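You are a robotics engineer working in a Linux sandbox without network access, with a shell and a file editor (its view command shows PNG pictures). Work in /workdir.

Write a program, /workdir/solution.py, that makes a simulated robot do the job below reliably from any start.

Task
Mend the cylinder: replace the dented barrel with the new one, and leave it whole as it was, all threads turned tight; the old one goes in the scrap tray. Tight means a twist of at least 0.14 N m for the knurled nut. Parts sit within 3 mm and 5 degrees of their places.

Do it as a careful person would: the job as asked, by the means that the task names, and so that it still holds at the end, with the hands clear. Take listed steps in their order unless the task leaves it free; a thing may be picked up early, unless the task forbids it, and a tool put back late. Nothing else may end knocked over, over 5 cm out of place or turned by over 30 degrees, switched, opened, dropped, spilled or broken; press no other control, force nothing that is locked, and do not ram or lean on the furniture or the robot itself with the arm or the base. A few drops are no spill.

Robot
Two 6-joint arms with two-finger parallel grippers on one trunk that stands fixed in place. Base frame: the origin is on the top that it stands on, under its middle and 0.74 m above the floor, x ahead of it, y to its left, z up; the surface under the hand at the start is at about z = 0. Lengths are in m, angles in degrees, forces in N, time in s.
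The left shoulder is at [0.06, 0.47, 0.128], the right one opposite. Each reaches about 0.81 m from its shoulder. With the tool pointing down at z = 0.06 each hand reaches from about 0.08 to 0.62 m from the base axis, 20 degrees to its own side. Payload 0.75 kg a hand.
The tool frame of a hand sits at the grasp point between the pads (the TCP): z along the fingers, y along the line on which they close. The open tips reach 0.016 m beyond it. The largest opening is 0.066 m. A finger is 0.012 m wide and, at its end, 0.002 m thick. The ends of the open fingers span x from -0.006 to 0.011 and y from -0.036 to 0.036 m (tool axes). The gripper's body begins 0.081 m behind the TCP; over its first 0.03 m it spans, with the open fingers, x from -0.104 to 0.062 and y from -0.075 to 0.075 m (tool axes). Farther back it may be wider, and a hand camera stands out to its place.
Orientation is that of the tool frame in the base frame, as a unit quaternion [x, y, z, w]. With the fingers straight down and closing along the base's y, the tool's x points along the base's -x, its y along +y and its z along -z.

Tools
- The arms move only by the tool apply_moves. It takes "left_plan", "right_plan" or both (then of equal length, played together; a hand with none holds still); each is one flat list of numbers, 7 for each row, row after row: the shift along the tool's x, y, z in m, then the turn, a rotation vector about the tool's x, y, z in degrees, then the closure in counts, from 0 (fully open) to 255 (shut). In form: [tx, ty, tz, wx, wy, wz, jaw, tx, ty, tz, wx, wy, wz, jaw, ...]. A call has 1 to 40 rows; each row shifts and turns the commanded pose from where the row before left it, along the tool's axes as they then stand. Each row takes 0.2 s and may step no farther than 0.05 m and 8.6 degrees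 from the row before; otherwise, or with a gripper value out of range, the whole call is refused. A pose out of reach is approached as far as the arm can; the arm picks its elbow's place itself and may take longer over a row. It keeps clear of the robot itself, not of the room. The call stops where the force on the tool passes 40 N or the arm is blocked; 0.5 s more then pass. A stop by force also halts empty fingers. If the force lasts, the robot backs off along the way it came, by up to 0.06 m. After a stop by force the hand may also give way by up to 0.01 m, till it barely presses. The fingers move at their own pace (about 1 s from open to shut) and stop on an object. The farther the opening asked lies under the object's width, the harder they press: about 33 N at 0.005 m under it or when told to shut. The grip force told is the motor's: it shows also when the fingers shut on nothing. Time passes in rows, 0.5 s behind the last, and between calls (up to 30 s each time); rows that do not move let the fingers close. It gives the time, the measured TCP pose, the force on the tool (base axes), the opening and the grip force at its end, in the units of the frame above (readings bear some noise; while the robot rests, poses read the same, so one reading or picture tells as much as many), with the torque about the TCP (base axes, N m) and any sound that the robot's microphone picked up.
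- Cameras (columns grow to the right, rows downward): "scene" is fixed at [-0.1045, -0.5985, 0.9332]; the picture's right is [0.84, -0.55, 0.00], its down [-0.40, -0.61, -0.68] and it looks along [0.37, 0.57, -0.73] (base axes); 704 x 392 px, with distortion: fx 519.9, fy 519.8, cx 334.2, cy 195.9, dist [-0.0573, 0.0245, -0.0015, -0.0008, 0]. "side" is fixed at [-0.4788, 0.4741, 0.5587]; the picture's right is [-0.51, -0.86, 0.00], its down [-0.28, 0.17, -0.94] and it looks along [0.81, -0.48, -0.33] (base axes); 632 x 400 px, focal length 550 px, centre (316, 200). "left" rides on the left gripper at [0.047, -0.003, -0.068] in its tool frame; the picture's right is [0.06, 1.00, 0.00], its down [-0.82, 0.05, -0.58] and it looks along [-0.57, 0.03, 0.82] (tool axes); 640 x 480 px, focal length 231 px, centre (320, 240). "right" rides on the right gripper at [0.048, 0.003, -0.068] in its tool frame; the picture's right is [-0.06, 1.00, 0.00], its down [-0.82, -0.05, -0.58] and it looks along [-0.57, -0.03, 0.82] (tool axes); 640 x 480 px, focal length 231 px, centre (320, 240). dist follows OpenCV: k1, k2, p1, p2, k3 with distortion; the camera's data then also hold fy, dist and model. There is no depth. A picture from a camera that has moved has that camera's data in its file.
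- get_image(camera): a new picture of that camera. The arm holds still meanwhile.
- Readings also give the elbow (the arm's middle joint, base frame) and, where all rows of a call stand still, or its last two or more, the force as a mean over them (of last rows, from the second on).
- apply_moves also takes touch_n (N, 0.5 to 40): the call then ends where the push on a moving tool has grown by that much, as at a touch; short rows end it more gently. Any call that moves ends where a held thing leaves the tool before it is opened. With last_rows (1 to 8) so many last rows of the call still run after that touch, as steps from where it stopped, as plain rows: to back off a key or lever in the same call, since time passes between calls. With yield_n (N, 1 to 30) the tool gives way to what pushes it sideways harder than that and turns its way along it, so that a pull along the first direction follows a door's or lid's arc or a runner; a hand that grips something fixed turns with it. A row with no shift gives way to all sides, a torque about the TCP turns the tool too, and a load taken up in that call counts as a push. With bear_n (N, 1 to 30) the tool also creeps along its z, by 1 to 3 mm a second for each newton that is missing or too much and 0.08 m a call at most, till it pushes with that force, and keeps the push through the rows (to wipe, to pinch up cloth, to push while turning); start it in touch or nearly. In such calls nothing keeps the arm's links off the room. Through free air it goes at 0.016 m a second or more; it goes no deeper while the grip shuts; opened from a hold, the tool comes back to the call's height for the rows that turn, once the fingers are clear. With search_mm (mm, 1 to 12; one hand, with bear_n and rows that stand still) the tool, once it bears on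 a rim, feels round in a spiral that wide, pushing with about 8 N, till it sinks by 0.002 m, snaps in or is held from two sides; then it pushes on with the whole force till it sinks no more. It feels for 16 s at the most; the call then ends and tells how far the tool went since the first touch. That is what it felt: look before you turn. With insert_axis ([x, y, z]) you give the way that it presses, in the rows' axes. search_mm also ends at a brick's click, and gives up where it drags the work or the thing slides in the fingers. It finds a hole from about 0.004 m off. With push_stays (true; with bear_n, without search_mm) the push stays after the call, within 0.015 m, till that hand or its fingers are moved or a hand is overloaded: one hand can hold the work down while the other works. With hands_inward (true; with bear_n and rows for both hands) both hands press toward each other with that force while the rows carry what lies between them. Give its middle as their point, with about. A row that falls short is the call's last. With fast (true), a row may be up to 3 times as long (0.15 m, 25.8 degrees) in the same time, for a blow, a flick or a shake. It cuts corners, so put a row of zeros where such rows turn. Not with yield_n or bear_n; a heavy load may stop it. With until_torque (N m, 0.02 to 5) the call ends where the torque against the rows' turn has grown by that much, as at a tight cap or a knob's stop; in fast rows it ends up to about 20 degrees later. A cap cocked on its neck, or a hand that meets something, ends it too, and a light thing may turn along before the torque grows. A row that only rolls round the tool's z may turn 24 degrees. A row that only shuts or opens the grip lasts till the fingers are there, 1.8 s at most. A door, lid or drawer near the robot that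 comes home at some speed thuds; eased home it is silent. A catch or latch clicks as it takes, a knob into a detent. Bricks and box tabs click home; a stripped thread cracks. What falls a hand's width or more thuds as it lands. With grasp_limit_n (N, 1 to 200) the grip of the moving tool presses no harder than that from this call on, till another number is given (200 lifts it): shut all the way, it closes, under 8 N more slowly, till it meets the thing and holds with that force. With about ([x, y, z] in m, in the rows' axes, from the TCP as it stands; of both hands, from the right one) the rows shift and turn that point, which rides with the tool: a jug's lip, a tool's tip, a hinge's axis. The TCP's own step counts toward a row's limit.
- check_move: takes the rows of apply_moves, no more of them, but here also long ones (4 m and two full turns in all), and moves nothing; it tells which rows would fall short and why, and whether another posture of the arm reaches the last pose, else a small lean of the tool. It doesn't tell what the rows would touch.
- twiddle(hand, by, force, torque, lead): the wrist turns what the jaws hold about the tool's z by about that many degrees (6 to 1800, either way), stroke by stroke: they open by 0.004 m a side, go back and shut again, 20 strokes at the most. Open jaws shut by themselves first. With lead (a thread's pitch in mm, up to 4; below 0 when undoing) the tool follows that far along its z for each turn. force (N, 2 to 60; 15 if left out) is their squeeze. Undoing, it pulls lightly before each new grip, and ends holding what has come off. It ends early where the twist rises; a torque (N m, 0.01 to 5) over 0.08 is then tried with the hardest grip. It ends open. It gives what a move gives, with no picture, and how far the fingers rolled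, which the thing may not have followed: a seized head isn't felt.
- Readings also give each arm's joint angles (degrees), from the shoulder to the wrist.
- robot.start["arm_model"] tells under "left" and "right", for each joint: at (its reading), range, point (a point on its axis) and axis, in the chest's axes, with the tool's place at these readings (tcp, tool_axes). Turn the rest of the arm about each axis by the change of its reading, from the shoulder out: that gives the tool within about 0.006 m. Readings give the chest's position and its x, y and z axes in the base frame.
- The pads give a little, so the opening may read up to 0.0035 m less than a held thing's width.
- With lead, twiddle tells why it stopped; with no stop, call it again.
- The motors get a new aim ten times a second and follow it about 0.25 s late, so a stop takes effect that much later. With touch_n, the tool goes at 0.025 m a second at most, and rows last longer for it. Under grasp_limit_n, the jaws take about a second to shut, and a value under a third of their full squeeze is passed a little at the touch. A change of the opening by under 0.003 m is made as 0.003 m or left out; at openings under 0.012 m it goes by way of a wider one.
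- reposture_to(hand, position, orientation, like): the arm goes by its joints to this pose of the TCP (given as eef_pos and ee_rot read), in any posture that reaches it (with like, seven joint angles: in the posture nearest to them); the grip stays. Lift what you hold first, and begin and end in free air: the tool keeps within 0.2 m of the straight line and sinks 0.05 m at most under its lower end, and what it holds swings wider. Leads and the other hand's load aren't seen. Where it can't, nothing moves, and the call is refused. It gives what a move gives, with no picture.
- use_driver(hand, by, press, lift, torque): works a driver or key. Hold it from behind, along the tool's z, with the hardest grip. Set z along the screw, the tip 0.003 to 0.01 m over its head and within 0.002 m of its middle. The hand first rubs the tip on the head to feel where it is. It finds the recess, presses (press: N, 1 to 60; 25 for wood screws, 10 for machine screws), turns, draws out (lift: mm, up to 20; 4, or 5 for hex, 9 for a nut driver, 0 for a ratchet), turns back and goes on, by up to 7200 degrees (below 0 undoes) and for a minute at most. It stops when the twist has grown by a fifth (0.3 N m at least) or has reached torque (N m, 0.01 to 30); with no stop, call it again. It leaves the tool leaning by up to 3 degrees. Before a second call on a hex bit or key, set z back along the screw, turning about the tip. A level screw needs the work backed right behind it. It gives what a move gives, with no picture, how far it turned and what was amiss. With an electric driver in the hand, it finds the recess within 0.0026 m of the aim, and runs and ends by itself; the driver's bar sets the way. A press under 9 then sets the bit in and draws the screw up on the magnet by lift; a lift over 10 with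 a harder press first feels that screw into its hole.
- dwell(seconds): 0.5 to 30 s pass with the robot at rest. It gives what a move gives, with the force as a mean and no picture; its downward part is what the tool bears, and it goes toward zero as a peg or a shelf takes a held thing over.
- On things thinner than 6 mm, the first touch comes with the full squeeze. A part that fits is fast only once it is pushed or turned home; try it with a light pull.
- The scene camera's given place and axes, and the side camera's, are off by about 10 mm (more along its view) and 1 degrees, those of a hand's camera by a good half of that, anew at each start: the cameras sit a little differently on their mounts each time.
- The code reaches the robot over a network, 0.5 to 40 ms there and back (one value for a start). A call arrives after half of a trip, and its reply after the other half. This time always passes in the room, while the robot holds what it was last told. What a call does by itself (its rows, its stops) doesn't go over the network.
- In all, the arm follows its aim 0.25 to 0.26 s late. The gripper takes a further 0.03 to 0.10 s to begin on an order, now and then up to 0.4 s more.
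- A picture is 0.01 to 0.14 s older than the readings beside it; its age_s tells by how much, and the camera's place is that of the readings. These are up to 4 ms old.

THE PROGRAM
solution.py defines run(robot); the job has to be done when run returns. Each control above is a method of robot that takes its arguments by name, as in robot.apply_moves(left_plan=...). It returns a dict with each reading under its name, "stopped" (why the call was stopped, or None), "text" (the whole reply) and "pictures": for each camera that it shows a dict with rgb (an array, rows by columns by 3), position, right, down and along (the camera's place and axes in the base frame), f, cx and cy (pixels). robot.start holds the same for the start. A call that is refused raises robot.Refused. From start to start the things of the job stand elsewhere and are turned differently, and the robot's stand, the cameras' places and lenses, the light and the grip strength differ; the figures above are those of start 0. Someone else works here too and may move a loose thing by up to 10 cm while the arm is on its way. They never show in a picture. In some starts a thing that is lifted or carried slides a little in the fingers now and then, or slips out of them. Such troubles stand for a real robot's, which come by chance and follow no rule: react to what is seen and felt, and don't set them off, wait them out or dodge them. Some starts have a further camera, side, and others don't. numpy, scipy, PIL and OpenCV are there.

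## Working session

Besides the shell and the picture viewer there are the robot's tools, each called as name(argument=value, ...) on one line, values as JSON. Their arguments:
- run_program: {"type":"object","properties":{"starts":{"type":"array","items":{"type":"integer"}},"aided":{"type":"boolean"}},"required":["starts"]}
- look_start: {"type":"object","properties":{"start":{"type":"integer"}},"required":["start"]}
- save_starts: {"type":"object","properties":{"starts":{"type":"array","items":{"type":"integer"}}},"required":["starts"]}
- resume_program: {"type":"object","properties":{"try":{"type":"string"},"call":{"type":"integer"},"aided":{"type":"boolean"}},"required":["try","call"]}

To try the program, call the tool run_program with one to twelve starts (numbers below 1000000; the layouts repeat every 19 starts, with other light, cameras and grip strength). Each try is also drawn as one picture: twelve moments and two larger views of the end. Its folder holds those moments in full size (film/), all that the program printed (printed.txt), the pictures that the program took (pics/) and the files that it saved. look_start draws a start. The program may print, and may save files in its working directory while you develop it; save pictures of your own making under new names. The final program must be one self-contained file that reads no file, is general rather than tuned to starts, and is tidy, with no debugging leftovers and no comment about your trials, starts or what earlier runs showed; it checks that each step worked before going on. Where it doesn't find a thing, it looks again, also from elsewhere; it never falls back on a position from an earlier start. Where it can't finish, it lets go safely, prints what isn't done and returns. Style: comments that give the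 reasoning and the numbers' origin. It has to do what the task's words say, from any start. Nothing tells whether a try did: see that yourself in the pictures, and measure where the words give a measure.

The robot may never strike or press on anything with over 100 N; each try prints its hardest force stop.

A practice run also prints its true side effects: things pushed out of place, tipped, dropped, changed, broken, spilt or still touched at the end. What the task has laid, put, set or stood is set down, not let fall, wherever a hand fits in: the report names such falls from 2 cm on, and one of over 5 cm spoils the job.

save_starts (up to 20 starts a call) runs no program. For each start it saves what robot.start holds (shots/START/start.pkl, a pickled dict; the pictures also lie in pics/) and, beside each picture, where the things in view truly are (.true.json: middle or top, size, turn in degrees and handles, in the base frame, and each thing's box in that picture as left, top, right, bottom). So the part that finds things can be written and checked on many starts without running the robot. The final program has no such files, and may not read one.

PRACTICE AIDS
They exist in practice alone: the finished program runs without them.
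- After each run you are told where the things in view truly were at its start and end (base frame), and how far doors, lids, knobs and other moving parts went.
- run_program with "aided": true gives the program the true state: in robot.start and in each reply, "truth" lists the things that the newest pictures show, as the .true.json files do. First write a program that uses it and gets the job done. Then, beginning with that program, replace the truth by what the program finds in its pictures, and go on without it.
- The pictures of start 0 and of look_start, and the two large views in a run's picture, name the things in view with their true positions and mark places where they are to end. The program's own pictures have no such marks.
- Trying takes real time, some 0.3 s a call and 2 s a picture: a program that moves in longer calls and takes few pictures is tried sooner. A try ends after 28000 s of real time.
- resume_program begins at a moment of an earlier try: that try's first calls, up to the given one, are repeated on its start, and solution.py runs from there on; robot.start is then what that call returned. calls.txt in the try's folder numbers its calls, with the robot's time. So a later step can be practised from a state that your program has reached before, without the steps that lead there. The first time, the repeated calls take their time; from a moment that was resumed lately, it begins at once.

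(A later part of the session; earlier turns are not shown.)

run_program(starts=[248,249,250,251,252,253,254,255,256,257,258,259])

```text
start 248: the program ran to its end; ended at 1334 s after 794 calls; force stops 0; side effects: none; picture: runs/056_start248/film.png
truly, at the start (base frame, m): new barrel middle [0.35, 0.018, 0.035], turned 38.0 degrees; end cover middle [0.235, 0.125, 0.149], turned -90.0 degrees; knurled nut middle [0.212, 0.148, 0.17], turned -90.0 degrees; knurled nut middle [0.258, 0.148, 0.17], turned -90.0 degrees; knurled nut middle [0.212, 0.102, 0.17], turned -90.0 degrees; knurled nut middle [0.258, 0.102, 0.17], turned -90.0 degrees; dented barrel middle [0.235, 0.125, 0.105], turned -90.0 degrees; scrap tray top [0.182, -0.144, 0.004], turned -91.0 degrees; blue parts tray middle [0.255, 0.445, 0.008], turned -90.0 degrees; leaflet middle [0.578, 0.113, 0.133], turned -74.0 degrees
truly, at the end (base frame, m): new barrel middle [0.235, 0.125, 0.105], turned 5.0 degrees; end cover middle [0.235, 0.125, 0.148], turned -90.0 degrees; knurled nut middle [0.212, 0.148, 0.17], turned 54.0 degrees; knurled nut middle [0.258, 0.148, 0.17], turned -24.0 degrees; knurled nut middle [0.212, 0.102, 0.17], turned 19.0 degrees; knurled nut middle [0.258, 0.102, 0.17], turned 2.0 degrees; dented barrel middle [0.183, -0.146, 0.039], turned -91.0 degrees; scrap tray top [0.182, -0.144, 0.004], turned -91.0 degrees; blue parts tray middle [0.255, 0.445, 0.008], turned -90.0 degrees
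The new barrel is in, all four nuts are tight, and the dented barrel is in the scrap tray.

start 249: the program ran to its end; ended at 1467 s after 909 calls; force stops 0; side effects: none; picture: runs/056_start249/film.png
truly, at the start (base frame, m): new barrel middle [0.234, 0.165, 0.035], turned 92.0 degrees; end cover middle [0.235, 0.025, 0.149], turned -90.0 degrees; knurled nut middle [0.212, 0.048, 0.17], turned -90.0 degrees; knurled nut middle [0.258, 0.048, 0.17], turned -90.0 degrees; knurled nut middle [0.212, 0.002, 0.17], turned -90.0 degrees; knurled nut middle [0.258, 0.002, 0.17], turned -90.0 degrees; dented barrel middle [0.235, 0.025, 0.105], turned -90.0 degrees; scrap tray top [0.236, -0.212, 0.004], turned -100.0 degrees; scrap tray middle [0.236, -0.212, 0.018], turned -100.0 degrees; leaflet middle [0.577, 0.093, 0.133], turned -74.0 degrees; blue parts tray middle [0.255, 0.345, 0.008], turned -90.0 degrees
truly, at the end (base frame, m): new barrel middle [0.235, 0.024, 0.105], turned 48.0 degrees; end cover middle [0.236, 0.025, 0.148], turned -90.0 degrees; knurled nut middle [0.212, 0.048, 0.17], turned 58.0 degrees; knurled nut middle [0.258, 0.048, 0.17], turned 31.0 degrees; knurled nut middle [0.212, 0.002, 0.17], turned -26.0 degrees; knurled nut middle [0.258, 0.002, 0.17], turned 7.0 degrees; dented barrel middle [0.239, -0.212, 0.039], turned -124.0 degrees; scrap tray top [0.236, -0.212, 0.004], turned -100.0 degrees; blue parts tray middle [0.255, 0.345, 0.008], turned -90.0 degrees; scrap tray middle [0.236, -0.212, 0.018], turned -100.0 degrees
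The new barrel is in, all four nuts are tight, and the dented barrel is in the scrap tray.

start 250: the program ran to its end; ended at 1463 s after 860 calls; force stops 0; side effects: none; picture: runs/056_start250/film.png
truly, at the start (base frame, m): new barrel middle [0.149, 0.111, 0.035], turned -29.0 degrees; end cover middle [0.235, 0.125, 0.149], turned -90.0 degrees; knurled nut middle [0.212, 0.148, 0.17], turned -90.0 degrees; knurled nut middle [0.258, 0.148, 0.17], turned -90.0 degrees; knurled nut middle [0.212, 0.102, 0.17], turned -90.0 degrees; knurled nut middle [0.258, 0.102, 0.17], turned -90.0 degrees; dented barrel middle [0.235, 0.125, 0.105], turned -90.0 degrees; scrap tray top [0.237, -0.172, 0.004], turned -123.0 degrees; blue parts tray middle [0.255, 0.445, 0.008], turned -90.0 degrees; leaflet middle [0.524, 0.049, 0.133], turned -82.0 degrees; scrap tray middle [0.237, -0.172, 0.018], turned -123.0 degrees
truly, at the end (base frame, m): new barrel middle [0.235, 0.125, 0.105], turned 29.0 degrees; end cover middle [0.235, 0.125, 0.148], turned -90.0 degrees; knurled nut middle [0.212, 0.148, 0.17], turned 34.0 degrees; knurled nut middle [0.258, 0.148, 0.17], turned 38.0 degrees; knurled nut middle [0.212, 0.102, 0.17], turned -32.0 degrees; knurled nut middle [0.258, 0.102, 0.17], turned 31.0 degrees; dented barrel middle [0.24, -0.175, 0.039], turned 15.0 degrees; scrap tray top [0.237, -0.172, 0.004], turned -123.0 degrees; blue parts tray middle [0.256, 0.445, 0.008], turned -90.0 degrees; scrap tray middle [0.237, -0.172, 0.018], turned -123.0 degrees
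The new barrel is in, all four nuts are tight, and the dented barrel is in the scrap tray.

start 251: the program ran to its end; ended at 1418 s after 842 calls; force stops 0; side effects: none; picture: runs/056_start251/film.png
truly, at the start (base frame, m): new barrel middle [0.29, 0.124, 0.035], turned -133.0 degrees; end cover middle [0.185, -0.025, 0.149], turned -90.0 degrees; knurled nut middle [0.162, -0.002, 0.17], turned -90.0 degrees; knurled nut middle [0.208, -0.002, 0.17], turned -90.0 degrees; knurled nut middle [0.162, -0.048, 0.17], turned -90.0 degrees; knurled nut middle [0.208, -0.048, 0.17], turned -90.0 degrees; dented barrel middle [0.185, -0.025, 0.105], turned -90.0 degrees; scrap tray top [0.089, -0.203, 0.004], turned -96.0 degrees; leaflet middle [0.484, -0.139, 0.133], turned -88.0 degrees; scrap tray middle [0.089, -0.203, 0.018], turned -96.0 degrees; blue parts tray middle [0.205, 0.295, 0.008], turned -90.0 degrees
truly, at the end (base frame, m): new barrel middle [0.185, -0.025, 0.105], turned -166.0 degrees; end cover middle [0.185, -0.025, 0.148], turned -90.0 degrees; knurled nut middle [0.162, -0.002, 0.17], turned -19.0 degrees; knurled nut middle [0.208, -0.002, 0.17], turned 37.0 degrees; knurled nut middle [0.162, -0.048, 0.17], turned 45.0 degrees; knurled nut middle [0.208, -0.048, 0.17], turned 57.0 degrees; dented barrel middle [0.088, -0.196, 0.039], turned -51.0 degrees; scrap tray top [0.089, -0.202, 0.004], turned -96.0 degrees; blue parts tray middle [0.205, 0.295, 0.008], turned -90.0 degrees; leaflet middle [0.484, -0.139, 0.133], turned -88.0 degrees
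The new barrel is in, all four nuts are tight, and the dented barrel is in the scrap tray.

start 252: the program ran to its end; ended at 1707 s after 993 calls; force stops 0; side effects: none; picture: runs/056_start252/film.png
truly, at the start (base frame, m): new barrel middle [0.374, 0.068, 0.035], turned 3.0 degrees; end cover middle [0.235, 0.125, 0.149], turned -90.0 degrees; knurled nut middle [0.212, 0.148, 0.17], turned -90.0 degrees; knurled nut middle [0.258, 0.148, 0.17], turned -90.0 degrees; knurled nut middle [0.212, 0.102, 0.17], turned -90.0 degrees; knurled nut middle [0.258, 0.102, 0.17], turned -90.0 degrees; dented barrel middle [0.235, 0.125, 0.105], turned -90.0 degrees; scrap tray top [0.139, -0.159, 0.004], turned -87.0 degrees; blue parts tray middle [0.255, 0.445, 0.008], turned -90.0 degrees; leaflet middle [0.587, 0.13, 0.133], turned -91.0 degrees
truly, at the end (base frame, m): new barrel middle [0.235, 0.125, 0.105], turned 147.0 degrees; end cover middle [0.235, 0.125, 0.148], turned -90.0 degrees; knurled nut middle [0.212, 0.148, 0.17], turned 30.0 degrees; knurled nut middle [0.258, 0.148, 0.17], turned 28.0 degrees; knurled nut middle [0.212, 0.102, 0.17], turned 29.0 degrees; knurled nut middle [0.258, 0.102, 0.17], turned 102.0 degrees; dented barrel middle [0.14, -0.16, 0.039], turned -27.0 degrees; scrap tray top [0.139, -0.159, 0.004], turned -87.0 degrees; blue parts tray middle [0.255, 0.445, 0.008], turned -90.0 degrees
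stopped in row 9 (left hand): the held thing left the tool; the commanded pose is now the measured one; looking again
stopped in row 7 (left hand): the held thing left the tool; the commanded pose is now the measured one; looking again
The new barrel is in, all four nuts are tight, and the dented barrel is in the scrap tray.

start 253: the program ran to its end; ended at 1438 s after 853 calls; force stops 0; side effects: none; picture: runs/056_start253/film.png
truly, at the start (base frame, m): new barrel middle [0.045, 0.178, 0.035], turned -60.0 degrees; end cover middle [0.235, 0.125, 0.149], turned -90.0 degrees; knurled nut middle [0.212, 0.148, 0.17], turned -90.0 degrees; knurled nut middle [0.258, 0.148, 0.17], turned -90.0 degrees; knurled nut middle [0.212, 0.102, 0.17], turned -90.0 degrees; knurled nut middle [0.258, 0.102, 0.17], turned -90.0 degrees; dented barrel middle [0.235, 0.125, 0.105], turned -90.0 degrees; scrap tray top [0.174, -0.162, 0.004], turned -94.0 degrees; leaflet middle [0.503, 0.181, 0.133], turned -107.0 degrees; blue parts tray middle [0.255, 0.445, 0.008], turned -90.0 degrees
truly, at the end (base frame, m): new barrel middle [0.235, 0.125, 0.105], turned -69.0 degrees; end cover middle [0.234, 0.124, 0.148], turned -90.0 degrees; knurled nut middle [0.212, 0.148, 0.17], turned -32.0 degrees; knurled nut middle [0.258, 0.148, 0.17], turned 29.0 degrees; knurled nut middle [0.212, 0.102, 0.17], turned 25.0 degrees; knurled nut middle [0.258, 0.102, 0.17], turned 31.0 degrees; dented barrel middle [0.172, -0.165, 0.039], turned -99.0 degrees; scrap tray top [0.174, -0.162, 0.004], turned -94.0 degrees; blue parts tray middle [0.255, 0.445, 0.008], turned -90.0 degrees; leaflet middle [0.503, 0.181, 0.133], turned -107.0 degrees
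The new barrel is in, all four nuts are tight, and the dented barrel is in the scrap tray.

start 254: the program ran to its end; ended at 1475 s after 897 calls; force stops 0; side effects: none; picture: runs/056_start254/film.png
truly, at the start (base frame, m): new barrel middle [0.133, 0.096, 0.035], turned 112.0 degrees; end cover middle [0.235, 0.025, 0.149], turned -90.0 degrees; knurled nut middle [0.212, 0.048, 0.17], turned -90.0 degrees; knurled nut middle [0.258, 0.048, 0.17], turned -90.0 degrees; knurled nut middle [0.212, 0.002, 0.17], turned -90.0 degrees; knurled nut middle [0.258, 0.002, 0.17], turned -90.0 degrees; dented barrel middle [0.235, 0.025, 0.105], turned -90.0 degrees; scrap tray top [0.25, -0.25, 0.004], turned -77.0 degrees; scrap tray middle [0.25, -0.25, 0.018], turned -77.0 degrees; leaflet middle [0.595, 0.106, 0.133], turned -99.0 degrees; blue parts tray middle [0.255, 0.345, 0.008], turned -90.0 degrees
truly, at the end (base frame, m): new barrel middle [0.235, 0.025, 0.105], turned 121.0 degrees; end cover middle [0.235, 0.025, 0.148], turned -90.0 degrees; knurled nut middle [0.212, 0.048, 0.17], turned 42.0 degrees; knurled nut middle [0.258, 0.048, 0.17], turned 32.0 degrees; knurled nut middle [0.212, 0.002, 0.17], turned -19.0 degrees; knurled nut middle [0.258, 0.002, 0.17], turned 21.0 degrees; dented barrel middle [0.252, -0.245, 0.039], turned -131.0 degrees; scrap tray top [0.251, -0.249, 0.004], turned -77.0 degrees; blue parts tray middle [0.255, 0.345, 0.008], turned -90.0 degrees; scrap tray middle [0.251, -0.249, 0.018], turned -77.0 degrees
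The new barrel is in, all four nuts are tight, and the dented barrel is in the scrap tray.

start 255: the program ran to its end; ended at 1382 s after 807 calls; force stops 0; side effects: none; picture: runs/056_start255/film.png
truly, at the start (base frame, m): new barrel middle [0.176, 0.126, 0.035], turned 127.0 degrees; end cover middle [0.185, -0.025, 0.149], turned -90.0 degrees; knurled nut middle [0.162, -0.002, 0.17], turned -90.0 degrees; knurled nut middle [0.208, -0.002, 0.17], turned -90.0 degrees; knurled nut middle [0.162, -0.048, 0.17], turned -90.0 degrees; knurled nut middle [0.208, -0.048, 0.17], turned -90.0 degrees; dented barrel middle [0.185, -0.025, 0.105], turned -90.0 degrees; scrap tray top [0.23, -0.218, 0.004], turned -111.0 degrees; leaflet middle [0.479, -0.15, 0.133], turned -88.0 degrees; scrap tray middle [0.23, -0.218, 0.018], turned -111.0 degrees; blue parts tray middle [0.205, 0.295, 0.008], turned -90.0 degrees
truly, at the end (base frame, m): new barrel middle [0.185, -0.025, 0.105], turned 106.0 degrees; end cover middle [0.185, -0.025, 0.148], turned -90.0 degrees; knurled nut middle [0.162, -0.002, 0.17], turned 75.0 degrees; knurled nut middle [0.208, -0.002, 0.17], turned -16.0 degrees; knurled nut middle [0.162, -0.048, 0.17], turned 50.0 degrees; knurled nut middle [0.208, -0.048, 0.17], turned 7.0 degrees; dented barrel middle [0.231, -0.218, 0.039], turned -126.0 degrees; scrap tray top [0.23, -0.217, 0.004], turned -111.0 degrees; blue parts tray middle [0.205, 0.295, 0.008], turned -90.0 degrees; scrap tray middle [0.23, -0.217, 0.018], turned -111.0 degrees; leaflet middle [0.479, -0.15, 0.133], turned -88.0 degrees
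The new barrel is in, all four nuts are tight, and the dented barrel is in the scrap tray.

start 256: the program ran to its end; ended at 1324 s after 760 calls; force stops 0; side effects: none; picture: runs/056_start256/film.png
truly, at the start (base frame, m): new barrel middle [0.322, 0.047, 0.035], turned -112.0 degrees; end cover middle [0.235, 0.125, 0.149], turned -90.0 degrees; knurled nut middle [0.212, 0.148, 0.17], turned -90.0 degrees; knurled nut middle [0.258, 0.148, 0.17], turned -90.0 degrees; knurled nut middle [0.212, 0.102, 0.17], turned -90.0 degrees; knurled nut middle [0.258, 0.102, 0.17], turned -90.0 degrees; dented barrel middle [0.235, 0.125, 0.105], turned -90.0 degrees; scrap tray top [0.162, -0.163, 0.004], turned -82.0 degrees; leaflet middle [0.504, 0.21, 0.133], turned -88.0 degrees; blue parts tray middle [0.255, 0.445, 0.008], turned -90.0 degrees
truly, at the end (base frame, m): new barrel middle [0.235, 0.124, 0.105], turned -127.0 degrees; end cover middle [0.235, 0.125, 0.148], turned -90.0 degrees; knurled nut middle [0.212, 0.148, 0.17], turned -42.0 degrees; knurled nut middle [0.258, 0.148, 0.17], turned 31.0 degrees; knurled nut middle [0.212, 0.102, 0.17], turned 43.0 degrees; knurled nut middle [0.258, 0.102, 0.17], turned 36.0 degrees; dented barrel middle [0.161, -0.164, 0.039], turned -110.0 degrees; scrap tray top [0.162, -0.163, 0.004], turned -82.0 degrees; blue parts tray middle [0.255, 0.445, 0.008], turned -90.0 degrees; leaflet middle [0.504, 0.21, 0.133], turned -88.0 degrees
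The new barrel is in, all four nuts are tight, and the dented barrel is in the scrap tray.

start 257: the program ran to its end; ended at 1443 s after 869 calls; force stops 0; side effects: none; picture: runs/056_start257/film.png
truly, at the start (base frame, m): new barrel middle [0.327, 0.123, 0.035], turned -169.0 degrees; end cover middle [0.235, 0.025, 0.149], turned -90.0 degrees; knurled nut middle [0.212, 0.048, 0.17], turned -90.0 degrees; knurled nut middle [0.258, 0.048, 0.17], turned -90.0 degrees; knurled nut middle [0.212, 0.002, 0.17], turned -90.0 degrees; knurled nut middle [0.258, 0.002, 0.17], turned -90.0 degrees; dented barrel middle [0.235, 0.025, 0.105], turned -90.0 degrees; scrap tray top [0.154, -0.158, 0.004], turned -110.0 degrees; scrap tray middle [0.154, -0.158, 0.018], turned -110.0 degrees; blue parts tray middle [0.255, 0.345, 0.008], turned -90.0 degrees; leaflet middle [0.589, 0.135, 0.133], turned -91.0 degrees
truly, at the end (base frame, m): new barrel middle [0.235, 0.025, 0.105], turned 164.0 degrees; end cover middle [0.235, 0.025, 0.148], turned -90.0 degrees; knurled nut middle [0.212, 0.048, 0.17], turned 24.0 degrees; knurled nut middle [0.258, 0.048, 0.17], turned 40.0 degrees; knurled nut middle [0.212, 0.002, 0.17], turned 23.0 degrees; knurled nut middle [0.258, 0.002, 0.17], turned 20.0 degrees; dented barrel middle [0.153, -0.153, 0.039], turned -107.0 degrees; scrap tray top [0.154, -0.158, 0.004], turned -110.0 degrees; blue parts tray middle [0.257, 0.344, 0.008], turned -90.0 degrees
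The new barrel is in, all four nuts are tight, and the dented barrel is in the scrap tray.

start 258: the program ran to its end; ended at 1512 s after 875 calls; force stops 0; side effects: none; picture: runs/056_start258/film.png
truly, at the start (base frame, m): new barrel middle [0.33, 0.116, 0.035], turned -7.0 degrees; end cover middle [0.235, 0.025, 0.149], turned -90.0 degrees; knurled nut middle [0.212, 0.048, 0.17], turned -90.0 degrees; knurled nut middle [0.258, 0.048, 0.17], turned -90.0 degrees; knurled nut middle [0.212, 0.002, 0.17], turned -90.0 degrees; knurled nut middle [0.258, 0.002, 0.17], turned -90.0 degrees; dented barrel middle [0.235, 0.025, 0.105], turned -90.0 degrees; scrap tray top [0.275, -0.236, 0.004], turned -59.0 degrees; scrap tray middle [0.275, -0.236, 0.018], turned -59.0 degrees; leaflet middle [0.556, 0.068, 0.133], turned -89.0 degrees; blue parts tray middle [0.255, 0.345, 0.008], turned -90.0 degrees
truly, at the end (base frame, m): new barrel middle [0.235, 0.025, 0.105], turned -57.0 degrees; end cover middle [0.235, 0.025, 0.148], turned -90.0 degrees; knurled nut middle [0.212, 0.048, 0.17], turned -29.0 degrees; knurled nut middle [0.258, 0.048, 0.17], turned 37.0 degrees; knurled nut middle [0.212, 0.002, 0.17], turned -42.0 degrees; knurled nut middle [0.258, 0.002, 0.17], turned 25.0 degrees; dented barrel middle [0.279, -0.236, 0.039], turned -132.0 degrees; scrap tray top [0.275, -0.236, 0.004], turned -59.0 degrees; blue parts tray middle [0.255, 0.345, 0.008], turned -90.0 degrees; scrap tray middle [0.275, -0.236, 0.018], turned -59.0 degrees
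the new barrel is not where it was; looking again
The new barrel is in, all four nuts are tight, and the dented barrel is in the scrap tray.

start 259: the program ran to its end; ended at 1353 s after 799 calls; force stops 0; side effects: none; picture: runs/056_start259/film.png
truly, at the start (base frame, m): new barrel middle [0.333, 0.11, 0.035], turned -66.0 degrees; end cover middle [0.235, 0.125, 0.149], turned -90.0 degrees; knurled nut middle [0.212, 0.148, 0.17], turned -90.0 degrees; knurled nut middle [0.258, 0.148, 0.17], turned -90.0 degrees; knurled nut middle [0.212, 0.102, 0.17], turned -90.0 degrees; knurled nut middle [0.258, 0.102, 0.17], turned -90.0 degrees; dented barrel middle [0.235, 0.125, 0.105], turned -90.0 degrees; scrap tray top [0.225, -0.17, 0.004], turned -97.0 degrees; blue parts tray middle [0.255, 0.445, 0.008], turned -90.0 degrees; leaflet middle [0.552, 0.024, 0.133], turned -80.0 degrees; scrap tray middle [0.225, -0.17, 0.018], turned -97.0 degrees
truly, at the end (base frame, m): new barrel middle [0.235, 0.125, 0.105], turned -123.0 degrees; end cover middle [0.235, 0.125, 0.148], turned -90.0 degrees; knurled nut middle [0.212, 0.148, 0.17], turned 28.0 degrees; knurled nut middle [0.258, 0.148, 0.17], turned 39.0 degrees; knurled nut middle [0.212, 0.102, 0.17], turned 52.0 degrees; knurled nut middle [0.258, 0.102, 0.17], turned 20.0 degrees; dented barrel middle [0.227, -0.171, 0.039], turned -76.0 degrees; scrap tray top [0.225, -0.17, 0.004], turned -97.0 degrees; blue parts tray middle [0.255, 0.445, 0.008], turned -90.0 degrees; scrap tray middle [0.225, -0.17, 0.018], turned -97.0 degrees
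The new barrel is in, all four nuts are tight, and the dented barrel is in the scrap tray.
```

```bash
cd /workdir && cmp solution.py final_054.py && cmp solution.py runs/056_start252/solution.py && echo "solution.py is the tested file"; grep -c "left the tool\|slipped" runs/05[456]_*/printed.txt | grep -v ":0"; grep -l "all four nuts are tight" runs/05[456]_*/printed.txt | wc -l
```

```text
solution.py is the tested file
runs/055_start202/printed.txt:2
runs/055_start220/printed.txt:1
runs/055_start75/printed.txt:1
runs/056_start252/printed.txt:2
32
```

View /workdir/runs/056_start252/film.png

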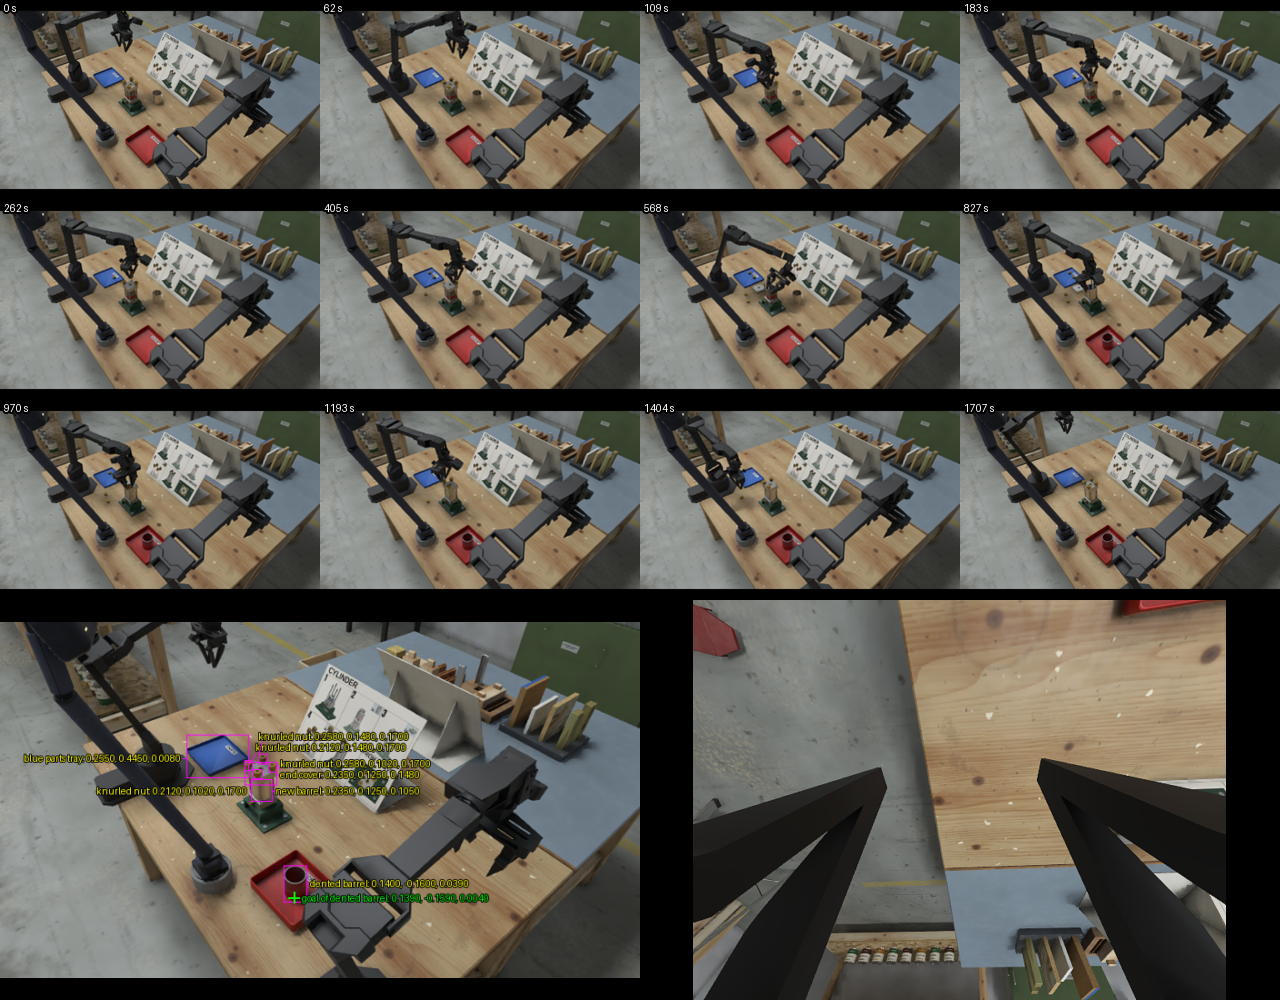

